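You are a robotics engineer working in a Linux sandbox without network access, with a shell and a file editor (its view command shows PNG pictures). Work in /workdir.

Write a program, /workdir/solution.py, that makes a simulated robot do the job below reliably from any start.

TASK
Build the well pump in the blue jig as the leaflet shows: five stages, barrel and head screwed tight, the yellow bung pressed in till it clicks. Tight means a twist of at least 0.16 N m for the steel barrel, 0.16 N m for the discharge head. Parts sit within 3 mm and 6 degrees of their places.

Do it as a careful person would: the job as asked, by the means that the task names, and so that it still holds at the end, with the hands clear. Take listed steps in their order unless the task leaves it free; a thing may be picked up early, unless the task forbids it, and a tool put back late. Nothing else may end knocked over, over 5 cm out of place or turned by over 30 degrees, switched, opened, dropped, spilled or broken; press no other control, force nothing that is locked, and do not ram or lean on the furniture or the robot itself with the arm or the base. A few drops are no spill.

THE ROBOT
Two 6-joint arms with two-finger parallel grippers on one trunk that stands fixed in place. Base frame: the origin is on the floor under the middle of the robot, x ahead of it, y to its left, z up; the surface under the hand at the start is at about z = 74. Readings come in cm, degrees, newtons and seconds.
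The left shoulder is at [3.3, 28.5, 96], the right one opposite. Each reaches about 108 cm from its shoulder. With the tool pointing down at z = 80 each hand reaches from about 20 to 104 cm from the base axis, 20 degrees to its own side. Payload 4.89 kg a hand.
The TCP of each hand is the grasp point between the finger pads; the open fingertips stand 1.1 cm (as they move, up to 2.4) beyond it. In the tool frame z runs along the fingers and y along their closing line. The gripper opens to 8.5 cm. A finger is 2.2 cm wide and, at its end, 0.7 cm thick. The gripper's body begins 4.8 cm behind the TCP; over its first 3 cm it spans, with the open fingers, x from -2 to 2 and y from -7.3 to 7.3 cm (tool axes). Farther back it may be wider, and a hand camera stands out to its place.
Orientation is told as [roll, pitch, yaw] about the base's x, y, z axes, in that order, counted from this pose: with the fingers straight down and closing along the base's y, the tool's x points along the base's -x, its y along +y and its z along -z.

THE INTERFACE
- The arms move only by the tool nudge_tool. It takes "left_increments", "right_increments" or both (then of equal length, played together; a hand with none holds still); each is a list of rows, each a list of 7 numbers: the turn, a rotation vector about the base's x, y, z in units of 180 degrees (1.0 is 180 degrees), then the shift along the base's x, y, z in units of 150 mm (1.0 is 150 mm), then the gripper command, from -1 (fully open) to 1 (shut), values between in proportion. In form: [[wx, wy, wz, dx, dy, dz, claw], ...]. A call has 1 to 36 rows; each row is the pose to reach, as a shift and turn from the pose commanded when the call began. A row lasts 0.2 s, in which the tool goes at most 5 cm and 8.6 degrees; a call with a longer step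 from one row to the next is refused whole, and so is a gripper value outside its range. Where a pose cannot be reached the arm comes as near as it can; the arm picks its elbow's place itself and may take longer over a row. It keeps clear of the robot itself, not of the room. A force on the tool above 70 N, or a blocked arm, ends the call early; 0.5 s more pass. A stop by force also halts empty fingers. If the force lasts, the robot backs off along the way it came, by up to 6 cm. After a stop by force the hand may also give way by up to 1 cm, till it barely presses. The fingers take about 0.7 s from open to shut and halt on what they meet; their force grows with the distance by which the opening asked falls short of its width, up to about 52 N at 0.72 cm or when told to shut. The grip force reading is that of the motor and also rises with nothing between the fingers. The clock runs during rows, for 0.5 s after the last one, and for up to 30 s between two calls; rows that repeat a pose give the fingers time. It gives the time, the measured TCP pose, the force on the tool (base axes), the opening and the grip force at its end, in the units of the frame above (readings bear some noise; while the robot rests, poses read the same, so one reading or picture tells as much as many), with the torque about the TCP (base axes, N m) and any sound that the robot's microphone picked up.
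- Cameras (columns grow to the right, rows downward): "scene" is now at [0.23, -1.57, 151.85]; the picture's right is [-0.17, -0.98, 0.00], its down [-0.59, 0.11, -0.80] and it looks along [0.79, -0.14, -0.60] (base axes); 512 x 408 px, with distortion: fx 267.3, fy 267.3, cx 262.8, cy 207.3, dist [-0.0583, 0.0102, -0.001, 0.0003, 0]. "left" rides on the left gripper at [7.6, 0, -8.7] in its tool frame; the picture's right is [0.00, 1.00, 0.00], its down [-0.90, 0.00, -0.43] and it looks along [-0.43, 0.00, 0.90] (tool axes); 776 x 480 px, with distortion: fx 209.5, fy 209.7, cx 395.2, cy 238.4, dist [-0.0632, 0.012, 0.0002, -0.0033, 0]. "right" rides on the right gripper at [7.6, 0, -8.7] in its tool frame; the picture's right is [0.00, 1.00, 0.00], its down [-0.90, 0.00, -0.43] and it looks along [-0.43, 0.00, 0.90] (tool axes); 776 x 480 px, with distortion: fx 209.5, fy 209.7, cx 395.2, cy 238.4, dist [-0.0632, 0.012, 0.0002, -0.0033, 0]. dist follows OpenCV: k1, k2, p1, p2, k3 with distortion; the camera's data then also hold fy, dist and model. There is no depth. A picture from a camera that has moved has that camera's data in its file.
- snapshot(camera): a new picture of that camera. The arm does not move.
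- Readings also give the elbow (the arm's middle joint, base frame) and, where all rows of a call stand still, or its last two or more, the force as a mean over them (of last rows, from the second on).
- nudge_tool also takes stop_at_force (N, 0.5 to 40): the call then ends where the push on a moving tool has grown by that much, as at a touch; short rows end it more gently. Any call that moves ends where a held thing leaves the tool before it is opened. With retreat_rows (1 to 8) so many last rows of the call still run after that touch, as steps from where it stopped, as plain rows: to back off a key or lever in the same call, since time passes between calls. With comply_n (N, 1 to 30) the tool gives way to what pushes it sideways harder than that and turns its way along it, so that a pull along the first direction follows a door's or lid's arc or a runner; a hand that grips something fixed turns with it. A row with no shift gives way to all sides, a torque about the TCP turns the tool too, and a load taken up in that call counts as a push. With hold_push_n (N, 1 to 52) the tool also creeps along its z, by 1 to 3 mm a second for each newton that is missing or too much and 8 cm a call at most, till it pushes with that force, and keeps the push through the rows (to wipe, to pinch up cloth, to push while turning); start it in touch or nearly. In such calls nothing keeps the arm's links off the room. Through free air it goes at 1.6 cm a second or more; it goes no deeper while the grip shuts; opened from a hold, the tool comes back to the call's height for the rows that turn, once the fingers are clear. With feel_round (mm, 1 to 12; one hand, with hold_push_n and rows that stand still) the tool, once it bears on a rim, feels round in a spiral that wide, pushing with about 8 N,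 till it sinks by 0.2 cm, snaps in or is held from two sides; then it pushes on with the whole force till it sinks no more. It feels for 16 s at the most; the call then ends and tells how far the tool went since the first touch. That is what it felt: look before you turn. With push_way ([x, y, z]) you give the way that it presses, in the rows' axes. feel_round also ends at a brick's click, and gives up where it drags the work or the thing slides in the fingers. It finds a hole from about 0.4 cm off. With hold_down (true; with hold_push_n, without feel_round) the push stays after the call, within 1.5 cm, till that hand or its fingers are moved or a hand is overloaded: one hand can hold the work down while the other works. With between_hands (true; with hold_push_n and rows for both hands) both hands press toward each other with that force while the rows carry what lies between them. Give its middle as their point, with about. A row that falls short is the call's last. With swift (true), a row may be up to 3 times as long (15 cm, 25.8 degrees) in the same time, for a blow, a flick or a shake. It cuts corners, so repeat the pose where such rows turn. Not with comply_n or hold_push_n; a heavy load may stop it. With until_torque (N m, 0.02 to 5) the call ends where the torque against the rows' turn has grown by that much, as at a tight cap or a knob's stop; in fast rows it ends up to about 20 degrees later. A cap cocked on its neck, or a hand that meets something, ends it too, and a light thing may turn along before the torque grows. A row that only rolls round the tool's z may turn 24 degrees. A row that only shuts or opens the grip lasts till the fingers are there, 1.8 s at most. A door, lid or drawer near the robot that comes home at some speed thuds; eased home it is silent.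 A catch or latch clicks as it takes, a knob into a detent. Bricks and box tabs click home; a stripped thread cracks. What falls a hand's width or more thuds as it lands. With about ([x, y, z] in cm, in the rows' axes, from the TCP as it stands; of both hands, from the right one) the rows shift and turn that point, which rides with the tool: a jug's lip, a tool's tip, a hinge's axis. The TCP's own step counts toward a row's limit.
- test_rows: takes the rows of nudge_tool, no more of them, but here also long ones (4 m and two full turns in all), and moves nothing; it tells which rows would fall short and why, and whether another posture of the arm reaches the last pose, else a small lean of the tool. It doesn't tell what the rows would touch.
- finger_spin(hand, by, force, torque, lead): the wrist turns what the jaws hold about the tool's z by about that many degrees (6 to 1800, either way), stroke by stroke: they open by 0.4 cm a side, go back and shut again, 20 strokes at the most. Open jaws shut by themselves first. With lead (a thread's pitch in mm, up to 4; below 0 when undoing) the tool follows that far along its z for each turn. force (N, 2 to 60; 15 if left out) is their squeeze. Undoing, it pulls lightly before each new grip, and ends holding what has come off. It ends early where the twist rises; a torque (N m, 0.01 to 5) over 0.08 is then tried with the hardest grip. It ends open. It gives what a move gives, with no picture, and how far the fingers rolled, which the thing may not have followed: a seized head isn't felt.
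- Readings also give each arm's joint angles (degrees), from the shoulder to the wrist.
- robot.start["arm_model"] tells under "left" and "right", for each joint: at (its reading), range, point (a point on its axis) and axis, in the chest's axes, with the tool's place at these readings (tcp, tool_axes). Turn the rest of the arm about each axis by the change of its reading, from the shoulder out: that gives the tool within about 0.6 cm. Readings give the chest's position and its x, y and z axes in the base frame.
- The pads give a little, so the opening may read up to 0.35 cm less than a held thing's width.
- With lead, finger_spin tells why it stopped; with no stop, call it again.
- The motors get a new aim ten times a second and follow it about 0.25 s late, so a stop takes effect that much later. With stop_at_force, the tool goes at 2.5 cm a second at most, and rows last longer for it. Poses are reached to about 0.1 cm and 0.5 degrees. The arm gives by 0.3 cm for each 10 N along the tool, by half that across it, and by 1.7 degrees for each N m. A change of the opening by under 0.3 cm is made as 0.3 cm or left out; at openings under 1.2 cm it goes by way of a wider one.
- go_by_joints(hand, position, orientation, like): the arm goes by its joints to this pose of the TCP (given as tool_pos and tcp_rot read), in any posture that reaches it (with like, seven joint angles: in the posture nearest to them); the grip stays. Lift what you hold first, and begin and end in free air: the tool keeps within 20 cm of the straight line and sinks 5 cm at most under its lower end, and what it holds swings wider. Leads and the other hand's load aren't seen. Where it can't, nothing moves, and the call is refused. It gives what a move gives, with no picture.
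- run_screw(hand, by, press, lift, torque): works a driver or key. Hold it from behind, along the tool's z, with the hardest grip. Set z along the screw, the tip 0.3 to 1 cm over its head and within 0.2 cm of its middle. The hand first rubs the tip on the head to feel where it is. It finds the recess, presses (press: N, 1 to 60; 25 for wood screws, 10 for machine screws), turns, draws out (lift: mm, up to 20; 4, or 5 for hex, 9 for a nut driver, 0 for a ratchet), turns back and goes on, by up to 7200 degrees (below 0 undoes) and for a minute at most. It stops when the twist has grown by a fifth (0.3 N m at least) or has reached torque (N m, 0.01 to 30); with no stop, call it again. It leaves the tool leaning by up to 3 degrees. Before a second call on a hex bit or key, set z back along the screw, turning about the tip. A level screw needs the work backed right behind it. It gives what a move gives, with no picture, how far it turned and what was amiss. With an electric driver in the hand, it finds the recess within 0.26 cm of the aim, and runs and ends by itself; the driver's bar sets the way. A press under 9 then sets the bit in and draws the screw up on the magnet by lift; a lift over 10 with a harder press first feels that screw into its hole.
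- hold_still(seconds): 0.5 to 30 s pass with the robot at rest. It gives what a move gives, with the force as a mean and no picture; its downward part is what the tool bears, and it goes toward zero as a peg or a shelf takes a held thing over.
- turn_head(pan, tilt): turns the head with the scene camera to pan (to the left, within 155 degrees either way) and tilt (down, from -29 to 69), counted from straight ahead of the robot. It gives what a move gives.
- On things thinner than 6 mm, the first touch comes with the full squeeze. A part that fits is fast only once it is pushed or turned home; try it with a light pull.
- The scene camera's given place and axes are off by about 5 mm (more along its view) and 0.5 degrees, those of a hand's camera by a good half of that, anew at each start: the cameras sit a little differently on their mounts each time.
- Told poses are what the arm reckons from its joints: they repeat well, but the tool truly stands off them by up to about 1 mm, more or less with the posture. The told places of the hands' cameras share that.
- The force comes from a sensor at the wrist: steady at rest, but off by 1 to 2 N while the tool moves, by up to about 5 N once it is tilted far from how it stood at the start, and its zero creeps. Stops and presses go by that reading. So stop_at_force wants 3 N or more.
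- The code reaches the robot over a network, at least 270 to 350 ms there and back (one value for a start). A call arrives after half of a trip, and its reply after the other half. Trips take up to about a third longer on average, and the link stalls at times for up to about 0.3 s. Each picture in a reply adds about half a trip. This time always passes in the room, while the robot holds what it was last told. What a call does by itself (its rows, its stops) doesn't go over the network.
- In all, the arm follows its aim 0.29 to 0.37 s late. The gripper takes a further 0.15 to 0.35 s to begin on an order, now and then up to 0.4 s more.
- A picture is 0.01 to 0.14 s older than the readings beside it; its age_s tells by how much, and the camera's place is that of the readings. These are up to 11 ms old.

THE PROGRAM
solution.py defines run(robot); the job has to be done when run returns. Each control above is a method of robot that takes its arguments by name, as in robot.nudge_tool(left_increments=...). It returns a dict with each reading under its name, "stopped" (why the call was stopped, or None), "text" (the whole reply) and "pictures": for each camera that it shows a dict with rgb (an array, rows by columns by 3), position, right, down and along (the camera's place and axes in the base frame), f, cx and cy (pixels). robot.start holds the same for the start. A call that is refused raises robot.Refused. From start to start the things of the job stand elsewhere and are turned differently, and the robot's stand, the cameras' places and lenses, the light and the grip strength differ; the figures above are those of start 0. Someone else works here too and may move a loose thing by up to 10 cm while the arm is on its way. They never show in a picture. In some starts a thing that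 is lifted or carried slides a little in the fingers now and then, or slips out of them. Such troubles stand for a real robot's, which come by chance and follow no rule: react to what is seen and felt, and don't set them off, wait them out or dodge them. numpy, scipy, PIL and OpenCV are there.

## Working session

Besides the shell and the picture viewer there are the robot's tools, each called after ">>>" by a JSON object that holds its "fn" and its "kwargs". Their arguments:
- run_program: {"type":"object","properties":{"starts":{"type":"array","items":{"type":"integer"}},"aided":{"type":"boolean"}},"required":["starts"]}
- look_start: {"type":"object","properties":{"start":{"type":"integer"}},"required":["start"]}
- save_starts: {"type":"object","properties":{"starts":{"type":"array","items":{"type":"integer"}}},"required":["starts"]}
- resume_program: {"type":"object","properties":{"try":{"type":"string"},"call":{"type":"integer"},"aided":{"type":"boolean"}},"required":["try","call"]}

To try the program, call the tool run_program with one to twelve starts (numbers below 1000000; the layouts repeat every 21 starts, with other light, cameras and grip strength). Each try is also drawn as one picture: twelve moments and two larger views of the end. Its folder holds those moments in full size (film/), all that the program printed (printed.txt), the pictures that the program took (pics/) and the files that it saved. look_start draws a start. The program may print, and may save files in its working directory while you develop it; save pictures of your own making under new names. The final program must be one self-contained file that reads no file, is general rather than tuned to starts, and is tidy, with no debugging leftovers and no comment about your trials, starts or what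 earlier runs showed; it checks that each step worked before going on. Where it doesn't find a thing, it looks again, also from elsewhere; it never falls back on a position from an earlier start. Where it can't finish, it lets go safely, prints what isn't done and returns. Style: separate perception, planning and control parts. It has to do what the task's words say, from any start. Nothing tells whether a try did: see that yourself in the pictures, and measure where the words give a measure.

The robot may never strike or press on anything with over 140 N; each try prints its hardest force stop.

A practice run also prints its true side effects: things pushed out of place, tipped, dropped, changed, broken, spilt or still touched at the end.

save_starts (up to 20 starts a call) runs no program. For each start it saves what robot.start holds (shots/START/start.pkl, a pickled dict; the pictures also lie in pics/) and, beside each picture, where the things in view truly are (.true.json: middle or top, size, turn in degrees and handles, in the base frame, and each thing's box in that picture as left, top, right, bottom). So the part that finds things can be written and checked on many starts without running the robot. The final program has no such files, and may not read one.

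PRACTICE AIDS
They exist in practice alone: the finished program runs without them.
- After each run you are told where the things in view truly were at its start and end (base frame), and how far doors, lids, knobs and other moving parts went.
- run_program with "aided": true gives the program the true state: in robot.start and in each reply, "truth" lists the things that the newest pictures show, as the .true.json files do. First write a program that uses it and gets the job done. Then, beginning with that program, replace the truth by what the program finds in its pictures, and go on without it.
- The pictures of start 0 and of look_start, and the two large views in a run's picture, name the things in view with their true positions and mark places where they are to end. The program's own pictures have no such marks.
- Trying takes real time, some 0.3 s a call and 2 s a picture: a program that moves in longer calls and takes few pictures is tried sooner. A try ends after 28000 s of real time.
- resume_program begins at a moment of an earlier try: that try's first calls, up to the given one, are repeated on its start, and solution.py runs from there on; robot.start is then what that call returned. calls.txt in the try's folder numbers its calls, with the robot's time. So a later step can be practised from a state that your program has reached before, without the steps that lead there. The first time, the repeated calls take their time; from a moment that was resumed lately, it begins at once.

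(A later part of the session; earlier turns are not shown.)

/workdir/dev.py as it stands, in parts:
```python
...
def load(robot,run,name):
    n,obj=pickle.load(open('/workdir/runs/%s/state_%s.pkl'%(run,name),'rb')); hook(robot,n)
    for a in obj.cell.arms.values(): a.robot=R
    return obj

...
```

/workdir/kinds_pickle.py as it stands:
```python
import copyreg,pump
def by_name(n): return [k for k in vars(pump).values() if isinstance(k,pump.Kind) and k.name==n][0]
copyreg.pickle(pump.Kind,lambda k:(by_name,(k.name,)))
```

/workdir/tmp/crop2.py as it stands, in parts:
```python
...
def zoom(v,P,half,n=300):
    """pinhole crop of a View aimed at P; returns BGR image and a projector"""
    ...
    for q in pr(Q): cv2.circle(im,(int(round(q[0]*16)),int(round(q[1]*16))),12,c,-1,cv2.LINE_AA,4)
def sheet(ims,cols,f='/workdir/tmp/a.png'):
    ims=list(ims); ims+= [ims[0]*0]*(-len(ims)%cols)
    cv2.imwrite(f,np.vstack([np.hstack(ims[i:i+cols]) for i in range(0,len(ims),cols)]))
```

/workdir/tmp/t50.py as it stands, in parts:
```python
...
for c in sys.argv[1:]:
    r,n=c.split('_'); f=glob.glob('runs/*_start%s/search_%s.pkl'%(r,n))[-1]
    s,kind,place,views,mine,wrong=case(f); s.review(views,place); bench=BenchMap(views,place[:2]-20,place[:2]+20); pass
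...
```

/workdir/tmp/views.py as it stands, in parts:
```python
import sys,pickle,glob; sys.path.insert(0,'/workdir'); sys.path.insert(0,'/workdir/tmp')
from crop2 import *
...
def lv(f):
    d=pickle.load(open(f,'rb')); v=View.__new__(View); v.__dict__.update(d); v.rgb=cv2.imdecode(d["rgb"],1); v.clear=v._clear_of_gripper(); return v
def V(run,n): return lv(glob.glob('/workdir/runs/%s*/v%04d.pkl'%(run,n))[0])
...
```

```bash
cd /workdir; grep -n "STATE b16\|STATE b17\|STATE b18" runs/021_start64/log.txt; awk '/STATE b16/,/STATE b18/' runs/021_start64/log.txt | cut -c1-210 | head -170
```

```text
581:STATE b16 697
618:STATE b17 739
872:STATE b18 1018
STATE b16 697
698 t1193 l travel/go/follow2 n10 tcp [72.65 43.44 84.63] az -40 off [ 0.01  0.05 -0.07] F [ 1.6  1.6 -0.4] T [-0.21  0.11 -0.17] gap 4.8 0.1 
700 LOOK l fetch/take/inspect/sight F [ 1.4  1.8 -0.4] T [-0.24  0.07 -0.16] gap 4.8
701 t1197 l travel/go/follow2 n2 tcp [74.27 41.89 79.26] az -40 off [-0.01 -0.    0.07] F [ 1.5  1.9 -0.3] T [-0.26  0.11 -0.19] gap 4.8 0.0 
703 LOOK l fetch/take/grip/sight F [1.4 1.7 0.2] T [-0.21  0.13 -0.17] gap 4.8
704 t1200 l grip/move/follow2 n1 tcp [74.37 41.91 79.14] az -40 off [ 0.06  0.03 -0.05] F [ 1.6  1.3 -0.4] T [-0.2   0.12 -0.14] gap 4.8 0.1 
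705 t1202 l fetch/take/grip/feel n7 tcp [74.37 41.78 76.66] az -40 off [ 0.06 -0.1   0.02] F [1.1 0.6 0.6] T [-0.07  0.12 -0.08] gap 4.8 0.0 
706 t1205 l take/grip/shut/set_gap n1 tcp [74.37 41.8  76.67] az -40 off [ 0.06 -0.08  0.03] F [1.1 0.3 0.7] T [-0.03  0.11 -0.05] gap 3.2 53.7 
708 t1208 l grip/move/follow2 n4 part [74.86 41.4  76.44] az -40 off [-0.02  0.   -0.06] F [ 1.7  1.7 -0.4] T [-0.25  0.13 -0.18] gap 3.2 53.9 
710 LOOK l fetch/take/grip/check_hold F [ 1.8  1.7 -0.5] T [-0.26  0.13 -0.19] gap 3.2
711 t1214 l travel/go/follow2 n18 part [81.71 14.04 77.57] az -65 off [ 0.01  0.06 -0.03] F [ 1.9  1.5 -1.7] T [-0.3   0.12 -0.2 ] gap 3.2 53.3 
712 t1216 l travel/go/follow2 n4 part [81.67 14.06 92.58] az -65 off [-0.03  0.08 -0.02] F [ 2.5  1.8 -1.6] T [-0.33  0.19 -0.26] gap 3.2 54.0 
714 LOOK l do/fit/line_up/check_hold F [ 2.2  1.7 -1.6] T [-0.31  0.15 -0.24] gap 3.2
715 t1220 l line_up/move/follow2 n4 part [84.3   8.44 92.65] az -65 off [ 0.03 -0.06  0.05] F [ 2.2  1.3 -0.7] T [-0.21  0.18 -0.22] gap 3.2 53.4 
717 LOOK l do/fit/line_up/check_hold F [ 1.8  1.8 -0.8] T [-0.25  0.15 -0.21] gap 3.2
718 t1223 l line_up/move/follow2 n4 part [86.12  4.99 92.11] az -65 off [-0.03 -0.02  0.01] F [ 1.7  1.9 -1.9] T [-0.37  0.09 -0.21] gap 3.2 53.7 
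720 LOOK l do/fit/line_up/check_hold F [ 1.6  2.1 -1.8] T [-0.38  0.07 -0.21] gap 3.2
HELD slid valve spring [-0.02 -0.04  0.31] 2.2 []
721 t1226 l line_up/move/follow2 n1 part [86.11  5.05 92.13] az -64 off [-0.01  0.02  0.03] F [1.8 1.9 0.3] T [-0.18  0.15 -0.21] gap 3.2 54.0 
723 LOOK l do/fit/line_up/check_hold F [ 2.4  2.  -0.1] T [-0.23  0.2  -0.26] gap 3.2
724 t1229 l line_up/move/follow2 n1 part [86.18  5.   92.08] az -65 off [ 0.06 -0.01 -0.02] F [ 1.4  1.6 -0.9] T [-0.25  0.05 -0.17] gap 3.2 54.2 
726 LOOK l do/fit/line_up/check_hold F [ 1.4  1.8 -0.8] T [-0.27  0.06 -0.18] gap 3.2
727 t1235 l fit/low2/lower/feel n15 part [86.22  5.03 90.48] az -65 off [0.   0.   0.08] F [1.9 2.  2.1] T [-0.28  0.11 -0.19] gap 3.2 53.7 
728 t1237 l fit/low2/lower/feel n7 part [86.2   5.05 90.5 ] az -65 off [-0.02  0.02  0.89] F [1.3 1.6 1. ] T [-0.19  0.08 -0.15] gap 3.2 54.3 STOP row 4 (
729 t1239 l low2/lower/push/feel n10 part [86.17  5.07 90.5 ] az -65 off [-0.02  0.02  1.12] F [1.9 1.  0.7] T [-0.18  0.08 -0.16] gap 3.2 53.3 STOP row 6 (
LEFT 16 0.30
STATE blocked16_729 729
   # 730 the left tool went since the first touch: [0.18, -0.18, -0.07]
730 t1256 l do/fit/work2/work_in n3 part [86.38  4.89 90.45] az -64 off [ 0.18 -0.18 -0.05] F [2.5 4.  6.6] T [-0.23  0.25 -0.26] gap 3.2 53.8 
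732 t1260 l work2/work_in/push/feel n10 part [86.37  4.86 90.49] az -64 off [-0.01 -0.01  1.11] F [ 2.5  1.6 -0.5] T [-0.31  0.16 -0.24] gap 3.2 53.7 STOP row 7 (
733 t1261 l rel2/release/let_go/set_gap n1 tcp [86.03  5.56 92.71] az -65 off [-0.01 -0.08 -0.1 ] F [ 2.2  1.6 -1.3] T [-0.27  0.14 -0.23] gap 4.76 0.1 
734 t1263 l release/move/follow2 n3 tcp [86.03  5.53 95.17] az -65 off [-0.01 -0.11 -0.09] F [ 2.6  0.9 -1. ] T [-0.2   0.19 -0.28] gap 4.76 0.1 
736 LOOK l do2/do/rel2/release F [ 2.5  1.  -1.2] T [-0.22  0.18 -0.28] gap 4.76
737 t1267 l release/move/follow2 n6 tcp [82.52 12.76 95.21] az -65 off [-0.03  0.03  0.07] F [ 2.3  1.1 -0.2] T [-0.14  0.19 -0.24] gap 4.76 0.1 
739 LOOK l do2/do/rel2/release F [ 2.3  0.8 -0.1] T [-0.1   0.18 -0.23] gap 4.76
RESULT 16 valve spring left part [86.37  4.86 90.49] True []
DONE 16 real 456 s
STATE b17 739
740 t1273 l park/go/follow2 n15 tcp [54.96 47.97 97.95] az -50 off [-0.04 -0.03 -0.05] F [ 2.3  0.9 -0.4] T [-0.14  0.19 -0.18] gap 4.76 0.1 
741 t1277 r travel/go/follow2 n12 tcp [ 84.83 -30.22  89.08] az 27 off [-0.05  0.06 -0.01] F [-1.5  1.8  1. ] T [-0.22 -0.15 -0.22] gap 8.52 0.0 
743 LOOK r bring_out/take/inspect/sight F [-1.5  1.8  1.1] T [-0.21 -0.15 -0.22] gap 8.52
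744 t1281 r travel/go/follow2 n1 tcp [ 84.74 -30.16  89.1 ] az 27 off [0.03 0.07 0.01] F [-1.7  1.3  1. ] T [-0.14 -0.16 -0.18] gap 8.52 0.0 
746 LOOK r bring_out/take/inspect/sight F [-1.7  1.5  1.1] T [-0.16 -0.16 -0.19] gap 8.52
747 t1285 r travel/go/follow2 n1 tcp [ 84.73 -30.17  90.  ] az 27 off [-0.01 -0.01  0.  ] F [-1.6  1.6  0.6] T [-0.16 -0.18 -0.22] gap 8.52 0.1 
748 t1288 r travel/go/follow2 n12 tcp [ 88.05 -28.28  89.97] az -99 off [ 0.   -0.01 -0.03] F [ 0.2 -0.3 -0.4] T [ 0.    0.02 -0.03] gap 8.52 0.1 
749 t1290 r travel/go/follow2 n3 tcp [ 88.04 -28.31  83.18] az -99 off [-0.01 -0.04 -0.05] F [ 0.7  0.2 -0.2] T [-0.05  0.08 -0.01] gap 8.52 0.0 
751 LOOK r bring_out/take/grip/sight F [0.3 0.1 0.2] T [-0.01  0.03  0.  ] gap 8.52
752 t1293 r grip/move/follow2 n1 tcp [ 87.22 -28.1   83.24] az -102 off [-0.02  0.02  0.01] F [ 0.6 -0.3 -0.9] T [-0.03  0.06 -0.04] gap 8.52 0.0 
753 t1297 r bring_out/take/grip/feel n15 tcp [ 87.25 -28.09  77.59] az -102 off [ 0.01  0.03 -0.  ] F [ 0.5  0.  -0.3] T [-0.04  0.06 -0.01] gap 8.52 0.1 
754 t1299 r take/grip/shut/set_gap n1 tcp [ 87.25 -28.09  77.63] az -102 off [0.01 0.03 0.04] F [ 0.3  0.3 -0.4] T [-0.08  0.04  0.01] gap 6.04 53.3 
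756 t1302 r grip/move/follow2 n4 part [ 85.82 -34.78  79.52] az -102 off [-0.06 -0.06 -0.04] F [ 0.1 -0.1 -3.4] T [-0.05  0.02 -0.01] gap 6.04 53.4 
757 t1308 r travel/go/follow2 n22 part [ 83.99 -34.05  76.96] az 46 off [-0.02 -0.05 -0.04] F [-1.9  2.1 -0.9] T [-0.24 -0.05 -0.38] gap 6.04 53.5 
758 t1309 r put_down/move/follow2 n1 part [ 84.03 -34.07  75.2 ] az 46 off [ 0.02 -0.07 -0.  ] F [-2.1  1.5 -0.5] T [-0.23 -0.02 -0.34] gap 6.04 53.0 
759 t1312 r bring_out/put2/put_down/feel n19 part [ 84.04 -34.    74.01] az 46 off [ 0.04 -0.    1.51] F [-1.4  2.7  1.7] T [-0.28  0.02 -0.41] gap 6.04 52.9 STOP row 12 
760 t1314 r put2/put_down/let_go/set_gap n1 tcp [ 83.62 -34.43  80.78] az 46 off [-0.01  0.    0.  ] F [-2.1  2.5  1.4] T [-0.23 -0.07 -0.41] gap 8.52 0.1 
761 t1316 r put_down/move/follow2 n7 tcp [ 79.92 -38.14  83.76] az 46 off [-0.09  0.02 -0.02] F [-1.6  2.5  1.8] T [-0.26  0.   -0.4 ] gap 8.52 0.0 
PUT steel barrel lean 60 [(array([ 84.04, -34.  ,  80.1 ]), 0)]
762 t1318 r travel/go/follow2 n4 tcp [ 79.95 -38.15  94.99] az 46 off [-0.06  0.01 -0.01] F [-1.7  2.5  1.7] T [-0.26 -0.02 -0.4 ] gap 8.52 0.1 
763 t1320 r travel/go/follow2 n4 tcp [ 81.9  -36.22  95.02] az 46 off [-0.05 -0.07  0.02] F [-1.2  1.3  1.1] T [-0.17 -0.11 -0.17] gap 8.52 0.1 
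764 t1321 r travel/go/follow2 n2 tcp [ 81.91 -36.2   90.69] az 46 off [-0.04 -0.05 -0.01] F [-1.3  1.3  1.1] T [-0.17 -0.1  -0.17] gap 8.52 0.1 
766 LOOK r fetch/take/inspect/sight F [-1.3  1.5  1.3] T [-0.2  -0.12 -0.19] gap 8.52
767 t1325 r travel/go/follow2 n1 tcp [ 83.41 -34.66  89.3 ] az 46 off [-0.04  0.03 -0.  ] F [-2.1  2.   1.9] T [-0.27 -0.14 -0.29] gap 8.52 0.0 
769 LOOK r fetch/take/grip/sight F [-2.2  1.6  1.7] T [-0.25 -0.17 -0.28] gap 8.52
770 t1328 r grip/move/follow2 n1 tcp [ 83.49 -34.66  89.31] az 46 off [0.02 0.04 0.01] F [-1.7  1.5  1.5] T [-0.21 -0.12 -0.24] gap 8.52 0.0 
771 t1331 r fetch/take/grip/feel n12 tcp [ 83.51 -34.75  84.8 ] az 46 off [ 0.04 -0.05 -0.  ] F [-1.6  1.8  1.7] T [-0.26 -0.09 -0.25] gap 8.52 0.0 
772 t1334 r take/grip/shut/set_gap n1 tcp [ 83.5  -34.74  84.84] az 46 off [ 0.03 -0.04  0.04] F [-2.3  2.3  1.5] T [-0.28 -0.13 -0.28] gap 6.04 53.2 
774 t1337 r grip/move/follow2 n4 part [ 84.16 -33.98  76.47] az 46 off [ 0.04  0.04 -0.03] F [-1.3  1.4 -1.6] T [-0.17 -0.12 -0.22] gap 6.04 52.9 
776 LOOK r fetch/take/grip/check_hold F [-1.3  1.5 -1.7] T [-0.18 -0.12 -0.24] gap 6.04
HELD slid steel barrel [0.06 0.08 0.06] 0.9 []
777 t1343 r travel/go/follow2 n18 part [82.66 -4.44 77.87] az 70 off [-0.02 -0.05 -0.03] F [-1.4  0.9 -1.4] T [-0.08 -0.14 -0.19] gap 5.95 52.0 
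778 t1345 r travel/go/follow2 n3 part [82.64 -4.4  84.19] az 70 off [-0.04 -0.01 -0.02] F [-1.7  1.1 -2. ] T [-0.06 -0.19 -0.22] gap 5.95 52.0 
779 t1346 r travel/go/follow2 n3 part [82.6  -4.44 92.84] az 70 off [-0.06 -0.05 -0.06] F [-1.5  1.  -1.7] T [-0.05 -0.17 -0.19] gap 5.95 51.8 
781 LOOK r do/fit/line_up/check_hold F [-1.5  0.9 -1.5] T [-0.06 -0.16 -0.18] gap 5.95
HELD none
782 t1350 r line_up/move/follow2 n2 part [84.04 -0.73 92.88] az 70 off [-0.04  0.01 -0.02] F [-1.2  0.6 -1.2] T [-0.06 -0.12 -0.15] gap 5.95 52.6 
784 LOOK r do/fit/line_up/check_hold F [-1.5  0.8 -1.1] T [-0.09 -0.16 -0.2 ] gap 5.95
HELD none
785 t1353 r find_guide/move/follow2 n2 part [83.04 -3.54 94.89] az 70 off [ 0.01 -0.    0.02] F [-1.6  1.1 -1.8] T [-0.07 -0.17 -0.2 ] gap 5.95 52.3 
787 LOOK r fit/line_up/find_guide/check_hold F [-1.4  1.2 -1.9] T [-0.06 -0.15 -0.18] gap 5.95
HELD none
788 t1358 r line_up/move/follow2 n10 part [86.26  4.96 92.38] az 70 off [-0.04 -0.04 -0.01] F [-2.  -0.9  0.2] T [-0.36 -0.18 -0.23] gap 5.95 51.7 
790 LOOK r do/fit/line_up/check_hold F [-1.7 -0.8 -0.2] T [-0.3  -0.15 -0.2 ] gap 5.95
HELD none
791 t1361 r line_up/move/follow2 n1 part [86.36  5.09 92.47] az 71 off [0.13 0.01 0.08] F [-1.8 -0.9 -0.7] T [-0.31 -0.15 -0.2 ] gap 5.95 51.7 
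793 LOOK r do/fit/line_up/check_hold F [-1.6 -1.  -0.3] T [-0.32 -0.21 -0.2 ] gap 5.95
HELD none
794 t1364 r line_up/move/follow2 n1 part [86.32  5.08 92.39] az 71 off [ 0.05 -0.03 -0.01] F [-1.8 -0.6  0. ] T [-0.31 -0.13 -0.18] gap 5.95 51.8 
796 LOOK r do/fit/line_up/check_hold F [-1.8 -0.6 -0.3] T [-0.3  -0.15 -0.19] gap 5.95
HELD none
797 t1370 r fit/low2/lower/feel n14 part [86.24  5.09 90.74] az 71 off [-0.04  0.02  0.04] F [-1.7 -0.7  0.9] T [-0.35 -0.09 -0.16] gap 5.95 51.9 
798 t1378 r fit/low2/lower/feel n35 part [86.04  5.11 80.26] az 71 off [-0.01  0.03  0.04] F [-1.9  0.2  0.4] T [-0.11 -0.12 -0.17] gap 5.95 51.4 
799 t1381 r fit/low2/lower/feel n14 part [85.97  5.1  78.58] az 71 off [-0.03  0.03 -0.02] F [-1.8  0.   0.4] T [-0.07 -0.14 -0.16] gap 5.95 51.5 
800 t1384 r low2/lower/push/feel n8 part [85.95  5.09 77.71] az 71 off [-0.06  0.04  0.06] F [-1.7 -0.4  0.4] T [-0.06 -0.14 -0.18] gap 5.95 51.4 
LEFT 17 -1.44
801 t1386 r withdraw/move/follow2 n5 part [85.9   5.21 78.38] az 71 off [-0.05  0.02  0.06] F [-1.7  0.  -0.9] T [-0.05 -0.15 -0.17] gap 5.95 51.5 
   # 802 heard: thud
803 t1397 r do/fit/withdraw/feel n49 part [85.92  5.26 92.86] az 71 off [-0.02  0.07  0.02] F [-1.2  1.  -2.4] T [ 0.04 -0.15 -0.16] gap 5.95 51.0 
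804 t1404 r travel/go/follow2 n24 part [ 78.88 -19.27  80.02] az 60 off [-0.07  0.03  0.01] F [-1.4  1.5 -0.9] T [-0.35  0.   -0.23] gap 5.95 51.5 
805 t1405 r put_down/move/follow2 n1 part [ 78.9  -19.22  78.23] az 60 off [-0.06  0.07  0.03] F [-2.   1.3 -0.9] T [-0.34 -0.07 -0.25] gap 5.95 51.5 
806 t1410 r fit/put2/put_down/feel n19 part [ 78.91 -19.21  75.69] az 60 off [-0.05  0.08  0.19] F [-1.   1.5  2.7] T [-0.26 -0.03 -0.2 ] gap 5.95 51.3 STOP row 19 
807 t1412 r put2/put_down/let_go/set_gap n1 tcp [ 79.66 -18.02  76.65] az 60 off [0. 0. 0.] F [-1.4  1.2  1.7] T [-0.2  -0.06 -0.21] gap 8.52 0.1 
808 t1414 r put_down/move/follow2 n6 tcp [ 77.34 -21.92  80.56] az 60 off [-0.07  0.   -0.06] F [-1.7  1.6  1. ] T [-0.17 -0.12 -0.27] gap 8.52 0.0 
PUT steel barrel lean 139 [(array([ 81.94, -13.92,  77.  ]), 90)]
809 t1417 r travel/go/follow2 n2 tcp [ 77.34 -21.91  85.96] az 60 off [-0.07  0.01 -0.04] F [-1.2  1.3  1.3] T [-0.16 -0.07 -0.21] gap 8.52 0.1 
810 t1423 r travel/go/follow2 n25 tcp [ 79.53 -15.81  89.06] az 38 off [-0.06 -0.03 -0.03] F [-1.9  1.2  0.4] T [-0.1  -0.23 -0.19] gap 8.52 0.2 
812 LOOK r bring_out/take/inspect/sight F [-1.8  1.4  0.6] T [-0.14 -0.2  -0.2 ] gap 8.52
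813 t1428 r travel/go/follow2 n4 tcp [ 82.62 -15.9   89.14] az 65 off [-0.01  0.1   0.05] F [-1.8  1.   0.4] T [-0.11 -0.21 -0.18] gap 8.52 0.1 
815 LOOK r bring_out/take/inspect/sight F [-1.6  1.1  0.6] T [-0.13 -0.18 -0.18] gap 8.52
816 t1432 r travel/go/follow2 n1 tcp [ 82.64 -15.91  90.  ] az 65 off [0.02 0.01 0.  ] F [-1.9  1.2  0.1] T [-0.08 -0.24 -0.21] gap 8.52 0.0 
817 t1438 r travel/go/follow2 n23 tcp [ 83.22 -13.76  89.97] az 64 off [ 0.05 -0.05 -0.03] F [-1.6  0.6  0.9] T [-0.09 -0.17 -0.14] gap 8.52 0.0 
818 t1440 r travel/go/follow2 n3 tcp [ 83.23 -13.74  83.25] az 64 off [ 0.06 -0.03  0.02] F [-1.3  1.4  0.3] T [-0.15 -0.16 -0.14] gap 8.52 0.1 
820 LOOK r bring_out/take/grip/sight F [-1.3  1.4  0.5] T [-0.18 -0.14 -0.14] gap 8.52
821 t1442 r grip/move/follow2 n1 tcp [ 83.11 -13.82  83.24] az 63 off [-0.05  0.02  0.01] F [-1.4  1.   0.8] T [-0.13 -0.17 -0.13] gap 8.52 0.1 
822 t1446 r bring_out/take/grip/feel n15 tcp [ 83.15 -13.81  77.56] az 63 off [-0.01  0.03 -0.03] F [-1.6  1.   0.6] T [-0.1  -0.18 -0.13] gap 8.52 0.1 
823 t1449 r take/grip/shut/set_gap n1 tcp [ 83.15 -13.81  77.57] az 63 off [-0.01  0.03 -0.02] F [-2.3  0.5  0.7] T [-0.16 -0.18 -0.16] gap 5.92 52.6 
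825 t1452 r grip/move/follow2 n4 part [86.21 -7.84 79.44] az 63 off [-0.01 -0.06  0.02] F [-1.1  0.8 -2.4] T [-0.06 -0.14 -0.12] gap 5.92 53.5 
826 t1458 r travel/go/follow2 n26 part [ 81.99 -14.06  77.  ] az 60 off [-0.01 -0.06 -0.  ] F [-2.1  1.5 -1. ] T [-0.19 -0.09 -0.34] gap 5.92 53.5 
827 t1459 r put_down/move/follow2 n1 part [ 82.03 -14.03  75.2 ] az 60 off [ 0.02 -0.02 -0.  ] F [-2.4  1.5 -0.7] T [-0.24 -0.07 -0.35] gap 5.92 53.4 
828 t1462 r bring_out/put2/put_down/feel n19 part [ 81.99 -14.05  74.13] az 60 off [-0.02 -0.07  1.63] F [-1.6  2.1  2.2] T [-0.12 -0.08 -0.34] gap 5.92 53.0 STOP row 11 
829 t1464 r put2/put_down/let_go/set_gap n1 tcp [ 81.69 -14.58  80.9 ] az 60 off [0.   0.01 0.  ] F [-2.   2.   1.7] T [-0.25 -0.07 -0.34] gap 8.52 0.1 
830 t1466 r put_down/move/follow2 n6 tcp [ 79.12 -19.1   83.79] az 60 off [ 0.    0.02 -0.09] F [-1.8  1.9  1.3] T [-0.19 -0.07 -0.35] gap 8.52 0.1 
PUT steel barrel lean 60 [(array([ 81.99, -14.05,  80.1 ]), 0)]
831 t1469 r travel/go/follow2 n4 tcp [ 79.15 -19.1   95.01] az 60 off [0.03 0.02 0.01] F [-2.   1.7  1. ] T [-0.17 -0.12 -0.35] gap 8.52 0.0 
832 t1471 r travel/go/follow2 n4 tcp [ 80.57 -16.63  94.95] az 60 off [ 0.07  0.02 -0.05] F [-1.2  1.1  0.5] T [-0.13 -0.13 -0.15] gap 8.52 0.0 
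833 t1472 r travel/go/follow2 n2 tcp [ 80.49 -16.61  90.69] az 60 off [-0.01  0.04 -0.01] F [-1.5  0.8  1. ] T [-0.1  -0.14 -0.13] gap 8.52 0.0 
835 LOOK r fetch/take/inspect/sight F [-1.3  1.   0.8] T [-0.12 -0.14 -0.14] gap 8.52
836 t1476 r travel/go/follow2 n1 tcp [ 81.55 -14.98  89.32] az 60 off [-0.02 -0.04  0.02] F [-1.7  0.9  1.1] T [-0.11 -0.13 -0.2 ] gap 8.52 0.1 
838 LOOK r fetch/take/grip/sight F [-1.6  0.9  1.2] T [-0.13 -0.14 -0.2 ] gap 8.52
839 t1479 r grip/move/follow2 n1 tcp [ 81.54 -14.98  89.27] az 61 off [-0.   -0.04 -0.03] F [-1.6  0.8  1.1] T [-0.12 -0.13 -0.18] gap 8.52 0.0 
840 t1482 r fetch/take/grip/feel n12 tcp [ 81.6  -14.93  84.76] az 61 off [ 0.06  0.01 -0.04] F [-1.9  0.9  1. ] T [-0.13 -0.17 -0.2 ] gap 8.52 0.1 
841 t1485 r take/grip/shut/set_gap n1 tcp [ 81.58 -14.93  84.77] az 61 off [ 0.04  0.01 -0.03] F [-1.9  0.9  1.1] T [-0.18 -0.14 -0.19] gap 5.92 53.4 
843 t1488 r grip/move/follow2 n4 part [ 82.03 -14.07  76.55] az 61 off [0.03 0.04 0.05] F [-1.5  1.2 -1.5] T [-0.17 -0.13 -0.21] gap 5.92 53.5 
845 LOOK r fetch/take/grip/check_hold F [-1.7  1.4 -1.7] T [-0.18 -0.15 -0.23] gap 5.92
846 t1492 r travel/go/follow2 n7 part [82.66 -4.57 77.87] az 70 off [-0.06 -0.09 -0.03] F [-1.9  0.7 -1.6] T [-0.11 -0.19 -0.23] gap 5.92 53.6 
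847 t1494 r travel/go/follow2 n3 part [82.69 -4.48 84.23] az 70 off [-0.03  0.    0.  ] F [-1.8  0.9 -2.5] T [-0.05 -0.2  -0.22] gap 5.92 54.0 
848 t1496 r travel/go/follow2 n3 part [82.69 -4.46 92.87] az 70 off [-0.01  0.01 -0.03] F [-1.3  0.9 -1.9] T [-0.09 -0.13 -0.18] gap 5.92 53.5 
850 LOOK r do/fit/line_up/check_hold F [-1.4  1.3 -2. ] T [-0.13 -0.14 -0.19] gap 5.92
851 t1499 r line_up/move/follow2 n2 part [83.88 -0.7  92.89] az 71 off [-0.14 -0.05 -0.02] F [-2.1  0.8 -1.8] T [-0.12 -0.21 -0.24] gap 5.92 53.5 
853 LOOK r do/fit/line_up/check_hold F [-2.1  0.8 -1.7] T [-0.11 -0.21 -0.24] gap 5.92
854 t1502 r find_guide/move/follow2 n2 part [82.97 -3.56 94.87] az 71 off [ 0.08 -0.05 -0.04] F [-0.9  1.  -2.1] T [-0.12 -0.08 -0.14] gap 5.92 53.5 
856 LOOK r fit/line_up/find_guide/check_hold F [-1.1  1.  -1.9] T [-0.11 -0.09 -0.16] gap 5.92
HELD slid steel barrel [0.01 0.05 0.03] 0.6 []
857 t1507 r line_up/move/follow2 n10 part [86.04  4.97 92.4 ] az 70 off [-0.    0.01  0.01] F [-2.1  1.1 -1.5] T [-0.16 -0.23 -0.24] gap 5.92 53.1 
859 LOOK r do/fit/line_up/check_hold F [-1.9  1.1 -1.6] T [-0.16 -0.21 -0.22] gap 5.92
860 t1513 r fit/low2/lower/feel n15 part [85.96  5.04 90.72] az 70 off [-0.06  0.08  0.02] F [-1.6  1.2 -1.8] T [-0.14 -0.18 -0.18] gap 5.92 54.0 
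861 t1515 r fit/low2/lower/feel n35 part [86.05  5.02 88.55] az 70 off [0.02 0.03 8.33] F [-1.9  0.1 -0.8] T [-0.08 -0.18 -0.19] gap 5.92 53.4 STOP row 10 
862 t1517 r low2/lower/push/feel n35 part [86.06  5.05 88.53] az 70 off [-0.03 -0.06 10.32] F [-1.9  1.3  1.5] T [-0.09 -0.26 -0.26] gap 5.92 53.2 STOP row 4 (
LEFT 17 9.38
STATE blocked17_862 862
   # 863 the right tool went since the first touch: [-0.34, -0.43, -0.26]
863 t1534 r do/fit/work2/work_in n3 part [85.79  4.5  88.29] az 70 off [-0.36 -0.54 -0.24] F [ 1.1 -1.5  7.5] T [-0.01 -0.4  -0.21] gap 5.92 53.5 
865 t1538 r work2/work_in/push/feel n34 part [85.73  4.66 88.08] az 70 off [0.01 0.12 9.88] F [-0.6  0.9 -1.6] T [-0.16 -0.19 -0.15] gap 5.92 53.9 STOP row 4 (
866 t1539 r withdraw/move/follow2 n4 part [85.6   4.69 88.75] az 71 off [-0.04  0.04  0.07] F [-0.8  0.6 -2.4] T [-0.11 -0.21 -0.2 ] gap 5.92 53.6 
867 t1543 r do/fit/withdraw/feel n14 part [85.56  4.73 92.94] az 71 off [-0.07  0.05  0.11] F [-1.7  1.1 -2. ] T [-0.12 -0.19 -0.23] gap 5.92 53.0 
868 t1548 r travel/go/follow2 n17 part [ 81.76 -13.99  77.18] az 61 off [-0.11  0.    0.19] F [-1.7  1.  -1.7] T [-0.13 -0.17 -0.21] gap 5.92 53.5 
869 t1549 r put_down/move/follow2 n1 part [ 81.87 -13.94  75.31] az 61 off [-0.07  0.05  0.12] F [-1.9  1.  -1.4] T [-0.16 -0.16 -0.2 ] gap 5.92 52.9 
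870 t1552 r fit/put2/put_down/feel n19 part [ 81.86 -13.95  74.06] az 61 off [-0.07  0.06  1.57] F [-1.5  1.   1.3] T [-0.14 -0.11 -0.17] gap 5.92 53.7 STOP row 13 
871 t1554 r put2/put_down/let_go/set_gap n1 tcp [ 81.43 -14.73  84.81] az 61 off [0.01 0.   0.  ] F [-1.4  0.8  1. ] T [-0.1  -0.14 -0.17] gap 8.52 0.0 
872 t1556 r put_down/move/follow2 n7 tcp [ 79.42 -18.25  89.33] az 61 off [-0.05 -0.05  0.03] F [-1.7  1.3  0.3] T [-0.1  -0.18 -0.23] gap 8.52 0.0 
PUT steel barrel lean 42 [(array([ 81.86, -13.95,  80.1 ]), 0)]
873 t1558 r travel/go/follow2 n1 tcp [ 80.34 -16.61  90.69] az 60 off [-0.04 -0.05 -0.01] F [-1.8  0.7  0.4] T [-0.07 -0.22 -0.19] gap 8.52 0.1 
875 LOOK r fetch/take/inspect/sight F [-1.9  0.7  0.3] T [-0.04 -0.23 -0.19] gap 8.52
876 t1562 r travel/go/follow2 n1 tcp [ 81.51 -14.4   89.31] az 61 off [-0.06  0.    0.01] F [-2.1  0.9  0.8] T [-0.12 -0.22 -0.23] gap 8.52 0.1 
878 LOOK r fetch/take/grip/sight F [-1.7  1.2  0.8] T [-0.13 -0.16 -0.23] gap 8.52
879 t1565 r grip/move/follow2 n1 tcp [ 81.61 -14.31  89.3 ] az 60 off [ 0.04  0.06 -0.  ] F [-2.2  1.4  0.5] T [-0.13 -0.23 -0.28] gap 8.52 0.0 
880 t1569 r fetch/take/grip/feel n12 tcp [ 81.63 -14.31  84.78] az 60 off [ 0.06  0.06 -0.02] F [-1.8  1.4  1.5] T [-0.2  -0.16 -0.23] gap 8.52 0.0 
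881 t1571 r take/grip/shut/set_gap n1 tcp [ 81.6  -14.36  84.78] az 60 off [ 0.03  0.01 -0.02] F [-2.2  1.5  1.1] T [-0.17 -0.21 -0.24] gap 5.92 53.2 
883 t1574 r grip/move/follow2 n4 part [ 82.06 -13.48  76.44] az 60 off [ 0.03  0.05 -0.06] F [-1.9  1.3 -2.5] T [-0.08 -0.21 -0.26] gap 5.92 53.1 
885 LOOK r fetch/take/grip/check_hold F [-1.6  1.3 -2.7] T [-0.06 -0.19 -0.24] gap 5.92
HELD slid steel barrel [-0.01 -0.02  0.05] 0.5 []
```

View /workdir/runs/021_start64/film.png

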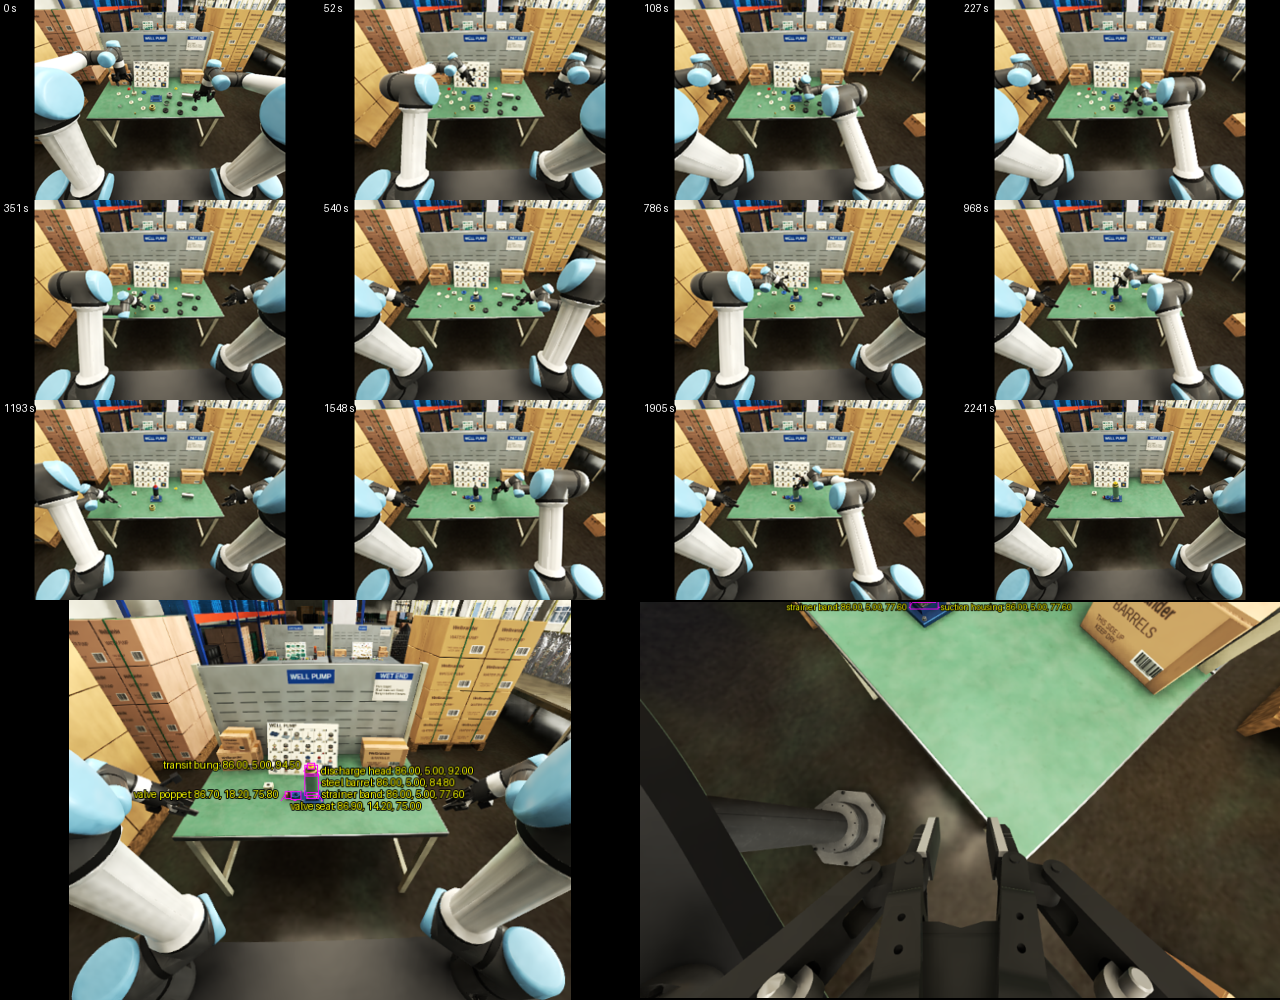

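```bash
cd /workdir; cat tmp/views.py tmp/crop2.py; cat > tmp/show.py <<'P'
import sys; sys.path.insert(0,'/workdir/tmp')
from views import *
run=sys.argv[1]; ims=[]
for n in sys.argv[2:]:
    v=V(run,int(n)); im=v.rgb[:, 100:680].copy(); cv2.putText(im,n,(5,20),0,0.7,(255,255,0),2); ims.append(im)
while len(ims)%3: ims.append(ims[0]*0)
cv2.imwrite('/workdir/tmp/a.png',np.vstack([np.hstack(ims[i:i+3]) for i in range(0,len(ims),3)])[...,::-1])
P
python3 tmp/show.py 021_start64 776 781 784 787 790 850
```

```text
import sys,pickle,glob; sys.path.insert(0,'/workdir'); sys.path.insert(0,'/workdir/tmp')
from crop2 import *
import kinds_pickle
np.set_printoptions(precision=3,suppress=True,linewidth=200)
def lv(f):
    d=pickle.load(open(f,'rb')); v=View.__new__(View); v.__dict__.update(d); v.rgb=cv2.imdecode(d["rgb"],1); v.clear=v._clear_of_gripper(); return v
def V(run,n): return lv(glob.glob('/workdir/runs/%s*/v%04d.pkl'%(run,n))[0])
def allv(run,tag=''):
    for f in sorted(glob.glob('/workdir/runs/%s*/v*.pkl'%run)):
        if tag in pickle.load(open(f,'rb'))['tag']: v=lv(f); v.file=f; yield v
def _old(s,k):
    if k=='missed': s.missed=[]; return s.missed
    if k=='mat':
        rims=cv2.findContours((s.room_map>0.8).astype(np.uint8),cv2.RETR_EXTERNAL,cv2.CHAIN_APPROX_NONE)[0]
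        c=max(rims,key=cv2.contourArea)[:,0,::-1]; s.mat=np.c_[c*0.3+s.LOW,np.full(len(c),74.)]; return s.mat
    raise AttributeError(k)
Scene.__getattr__=_old
import sys; sys.path.insert(0,'/workdir')
from pump import *
def zoom(v,P,half,n=300):
    """pinhole crop of a View aimed at P; returns BGR image and a projector"""
    p=v.camera.pos; P=np.asarray(P,float); a=unit(P-p); D=np.linalg.norm(P-p)
    r=v.camera.rot[:,0]; r=unit(r-a*(r@a)); d=np.cross(a,r)
    u,w=np.meshgrid(np.linspace(half,-half,n),np.linspace(half,-half,n))
    im=cv2.remap(v.rgb,*[v.project(P+u[...,None]*r+w[...,None]*d)[...,i].astype(np.float32) for i in (0,1)],cv2.INTER_CUBIC)
    def pr(Q):
        q=Q-p; s=D/(q@a); return np.stack([half-(q@r)*s,half-(q@d)*s],-1)*(n-1)/(2*half)
    return np.clip(im,0,255).astype(np.uint8)[:,:,::-1].copy(),pr
def dots(im,pr,Q,c=(255,0,255)):
    for q in pr(Q): cv2.circle(im,(int(round(q[0]*16)),int(round(q[1]*16))),12,c,-1,cv2.LINE_AA,4)
def sheet(ims,cols,f='/workdir/tmp/a.png'):
    ims=list(ims); ims+= [ims[0]*0]*(-len(ims)%cols)
    cv2.imwrite(f,np.vstack([np.hstack(ims[i:i+cols]) for i in range(0,len(ims),cols)]))
```

View /workdir/tmp/a.png

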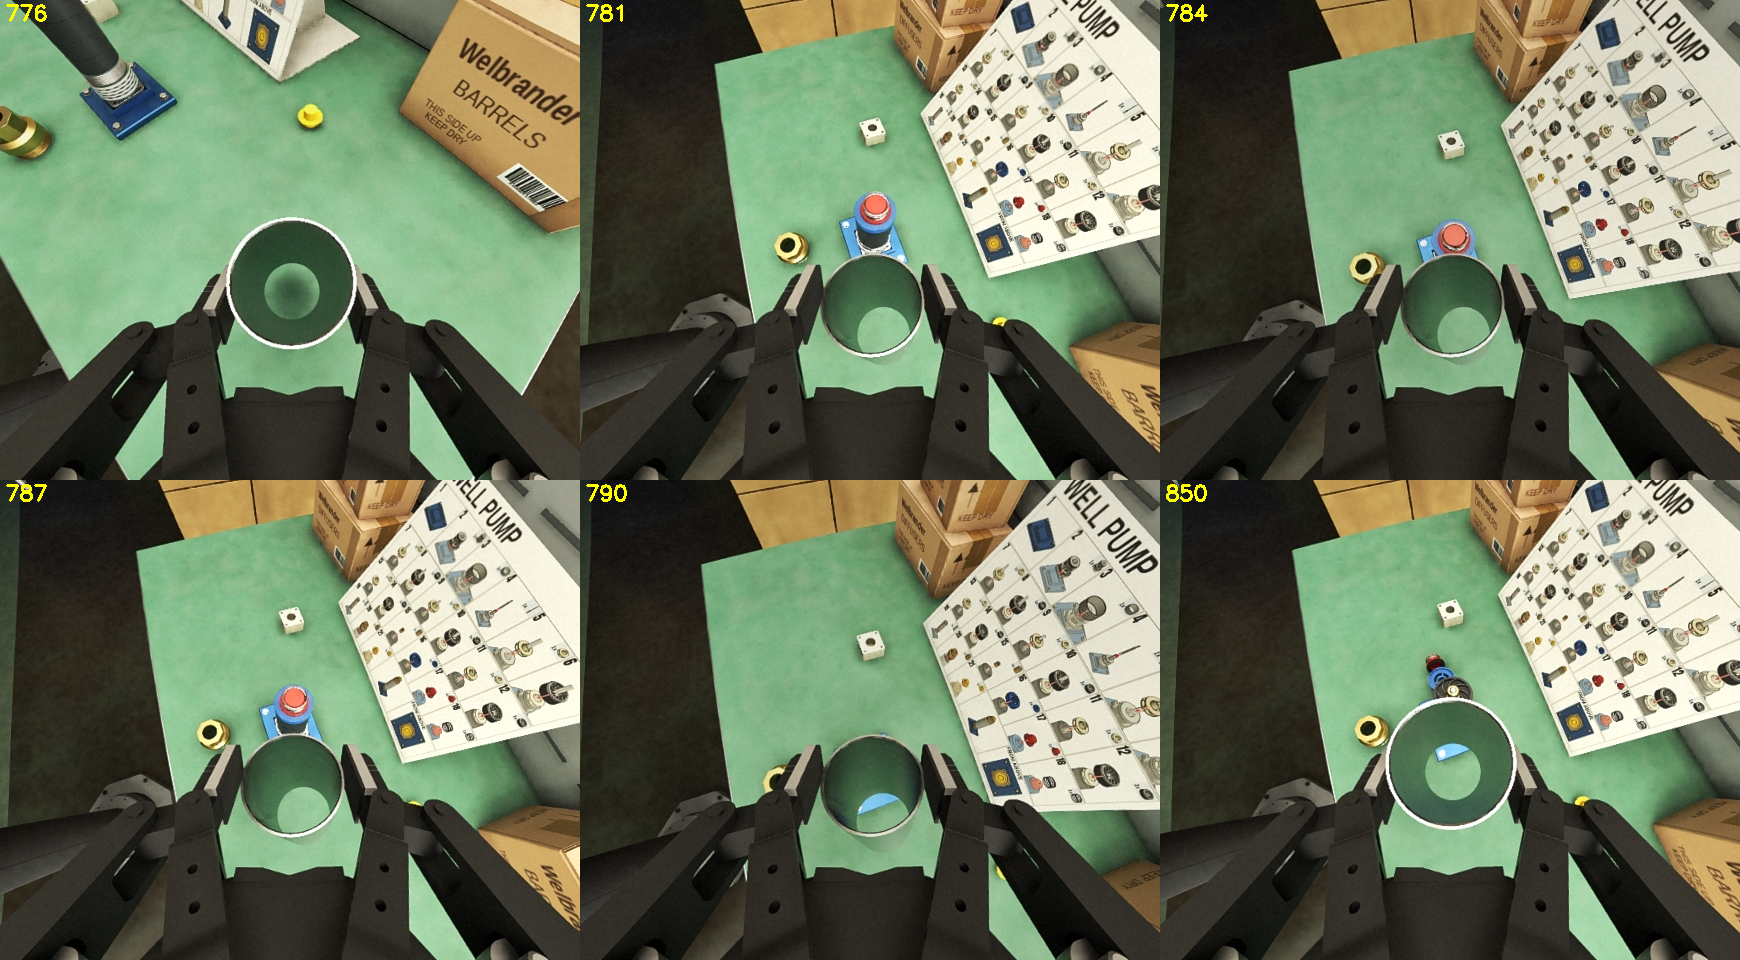

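```bash
cd /workdir; cat > tmp/zs.py <<'P'
import sys; sys.path.insert(0,'/workdir/tmp')
from views import *
# zs.py start:call ...  zoomed views of a search round the found place
ims=[]
for a in sys.argv[1:]:
    run,n,*P=a.split(':'); d='/workdir/runs/%s'%glob.glob('/workdir/runs/*_start'+run)[-1].split('/')[-1] if '_' not in run else '/workdir/runs/'+run
    s,kind,place,N,k,truth=pickle.load(open(d+'/search_%s.pkl'%n,'rb'))
    fs=[f for f in sorted(glob.glob(d+'/v*.pkl')) if int(f[-8:-4])<=N][-k:]
    place=np.array(eval(P[0]),float) if P else place
    for f in (fs+fs)[:3]:
        im,_=zoom(lv(f),place,9 if kind.is_long else 5,280); cv2.putText(im,run+':'+f[-8:-4],(3,15),0,0.5,(0,0,255),1); ims.append(im)
sheet(ims,6)
P
python3 tmp/zs.py 63:1025 65:859 65:894 65:928 67:183 68:529 70:636 "70:125"; grep -n "put_down/feel\|shut/set_gap" runs/021_start65/log.txt | tail -12 | cut -c1-200; awk '/^11[5-9] |^12[0-9] |^13[0-9] /' runs/021_start70/log.txt | cut -c1-200
```

```text
731:867 t1582 r take/grip/shut/set_gap n1 tcp [ 95.91 -11.21  76.27] az 73 off [ 0.05  0.02 -0.04] F [0.8 1.8 0.4] T [-0.2   0.04 -0.15] gap 5.97 53.8 
735:872 t1596 r bring_out/put2/put_down/feel n19 part [ 92.76 -19.74  76.95] az 55 off [-0.02  0.03  1.44] F [ 0.9  2.3 -2.5] T [-0.33  0.16 -0.05] gap 5.97 53.2 STOP row 13 
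761:902 t1674 r take/grip/shut/set_gap n1 tcp [ 94.16 -19.19  76.36] az 66 off [-0.   -0.02  0.05] F [0.5 2.4 0.1] T [-0.26  0.02 -0.18] gap 5.89 52.8 
765:907 t1688 r bring_out/put2/put_down/feel n19 part [ 92.87 -19.75  76.62] az 56 off [0.09 0.01 1.12] F [ 1.   2.1 -2. ] T [-0.33  0.08 -0.09] gap 5.89 53.1 STOP row 14 
790:936 t1766 r take/grip/shut/set_gap n1 tcp [ 93.19 -19.29  76.32] az 76 off [ 0.01 -0.06  0.01] F [-0.2  2.   2.5] T [-0.02  0.   -0.24] gap 5.93 53.4 
794:941 t1779 r bring_out/put2/put_down/feel n19 part [ 90.74 -21.71  76.99] az 55 off [0.01 0.02 1.49] F [ 0.6  2.9 -3.1] T [-0.36  0.05 -0.11] gap 5.93 53.1 STOP row 12 
819:970 t1856 r take/grip/shut/set_gap n1 tcp [ 92.08 -21.    76.27] az 75 off [-0.   -0.02 -0.04] F [-0.3  1.5  0.2] T [-0.17 -0.03 -0.16] gap 6.04 53.7 
825:977 t1872 r bring_out/put2/put_down/feel n19 part [ 90.79 -21.73  76.97] az 54 off [0.05 0.02 1.46] F [ 0.6  2.3 -1.7] T [-0.35  0.04 -0.1 ] gap 6.04 53.2 STOP row 13 
850:1006 t1948 r take/grip/shut/set_gap n1 tcp [ 90.63 -20.79  76.28] az 62 off [ 0.01 -0.02 -0.03] F [0.4 2.2 1.3] T [-0.4   0.14 -0.15] gap 5.97 52.5 
856:1013 t1964 r bring_out/put2/put_down/feel n19 part [ 88.79 -21.71  77.  ] az 54 off [0.03 0.04 1.49] F [ 0.7  2.6 -1.7] T [-0.36  0.13 -0.1 ] gap 5.97 53.4 STOP row 12 
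881:1042 t2041 r take/grip/shut/set_gap n1 tcp [ 89.35 -20.46  76.33] az 74 off [0.01 0.   0.02] F [0.4 1.4 0.2] T [-0.19  0.05 -0.12] gap 6.0 53.1 
885:1047 t2054 r bring_out/put2/put_down/feel n19 part [ 86.83 -21.8   76.88] az 55 off [ 0.06 -0.04  1.37] F [-0.2  1.6 -1.6] T [-0.29  0.03 -0.11] gap 6.0 53.3 STOP row 12 
116 LOOK r trace2/trace/overlook/look_from F [ 0.3  0.1 -1.2] T [0.09 0.1  0.  ] gap 7.01
117 t219 r travel/go/follow2 n3 tcp [ 86.22 -18.53  83.72] az 128 off [-0.04 -0.04  0.02] F [ 0.9  0.3 -0.8] T [0.02 0.17 0.07] gap 7.01 0.0 
119 LOOK r trace2/trace/locate/look_from F [ 0.8  0.2 -0.4] T [0.02 0.14 0.06] gap 7.01
120 t223 r travel/go/follow2 n6 tcp [ 82.71 -19.35  83.76] az 82 off [-0.    0.01  0.06] F [ 0.8  0.4 -0.8] T [0.01 0.11 0.06] gap 7.01 0.0 
122 LOOK r trace2/trace/locate/look_from F [ 0.9  0.2 -1. ] T [0.05 0.11 0.06] gap 7.01
123 t227 r travel/go/follow2 n6 tcp [ 76.24 -15.68  83.72] az 39 off [0.06 0.01 0.02] F [ 0.7 -0.2 -0.1] T [0.   0.1  0.03] gap 7.01 0.0 
125 LOOK r trace2/trace/locate/look_from F [ 0.7 -0.2 -0.2] T [0.02 0.08 0.04] gap 7.01
126 t235 r park/go/follow2 n14 tcp [ 54.91 -48.04  97.94] az 50 off [-0.09 -0.04 -0.06] F [ 0.6 -0.1 -1. ] T [0.08 0.05 0.05] gap 7.01 0.1 
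127 t238 l travel/go/follow2 n7 tcp [72.02 44.08 97.  ] az 154 off [0.02 0.08 0.  ] F [ 0.4  0.2 -0.2] T [-0.04  0.04 -0.02] gap 8.51 0.0 
129 LOOK l do/fetch/take/search_bench F [ 0.2  0.2 -0.1] T [-0.02  0.02 -0.02] gap 8.51
130 t243 l travel/go/follow2 n8 tcp [71.93 16.   96.97] az 0 off [-0.07  0.   -0.03] F [-0.2  0.1  0.1] T [-0.02 -0.03 -0.01] gap 8.51 0.0 
132 LOOK l do/fetch/take/search_bench F [-0.1  0.5  0.2] T [-0.06 -0.02 -0.02] gap 8.51
133 t247 l travel/go/follow2 n4 tcp [84.03 16.   97.  ] az 0 off [0.03 0.   0.  ] F [-0.4  0.4 -0.3] T [-0.06 -0.08 -0.03] gap 8.51 0.1 
135 LOOK l do/fetch/take/search_bench F [-0.4  0.4 -0.2] T [-0.06 -0.08 -0.03] gap 8.51
136 t252 l travel/go/follow2 n8 tcp [86.03 43.87 96.91] az 0 off [ 0.03 -0.13 -0.09] F [0.2 0.  0.6] T [ 0.    0.05 -0.01] gap 8.51 0.1 
138 LOOK l do/fetch/take/search_bench F [0.  0.2 0.7] T [-0.04  0.03 -0.03] gap 8.51
139 t257 l travel/go/follow2 n11 tcp [78.01 43.99 99.08] az -98 off [ 0.01 -0.01  0.08] F [-0.4 -0.4 -0.4] T [ 0.05 -0.06 -0.02] gap 8.51 0.1 
```

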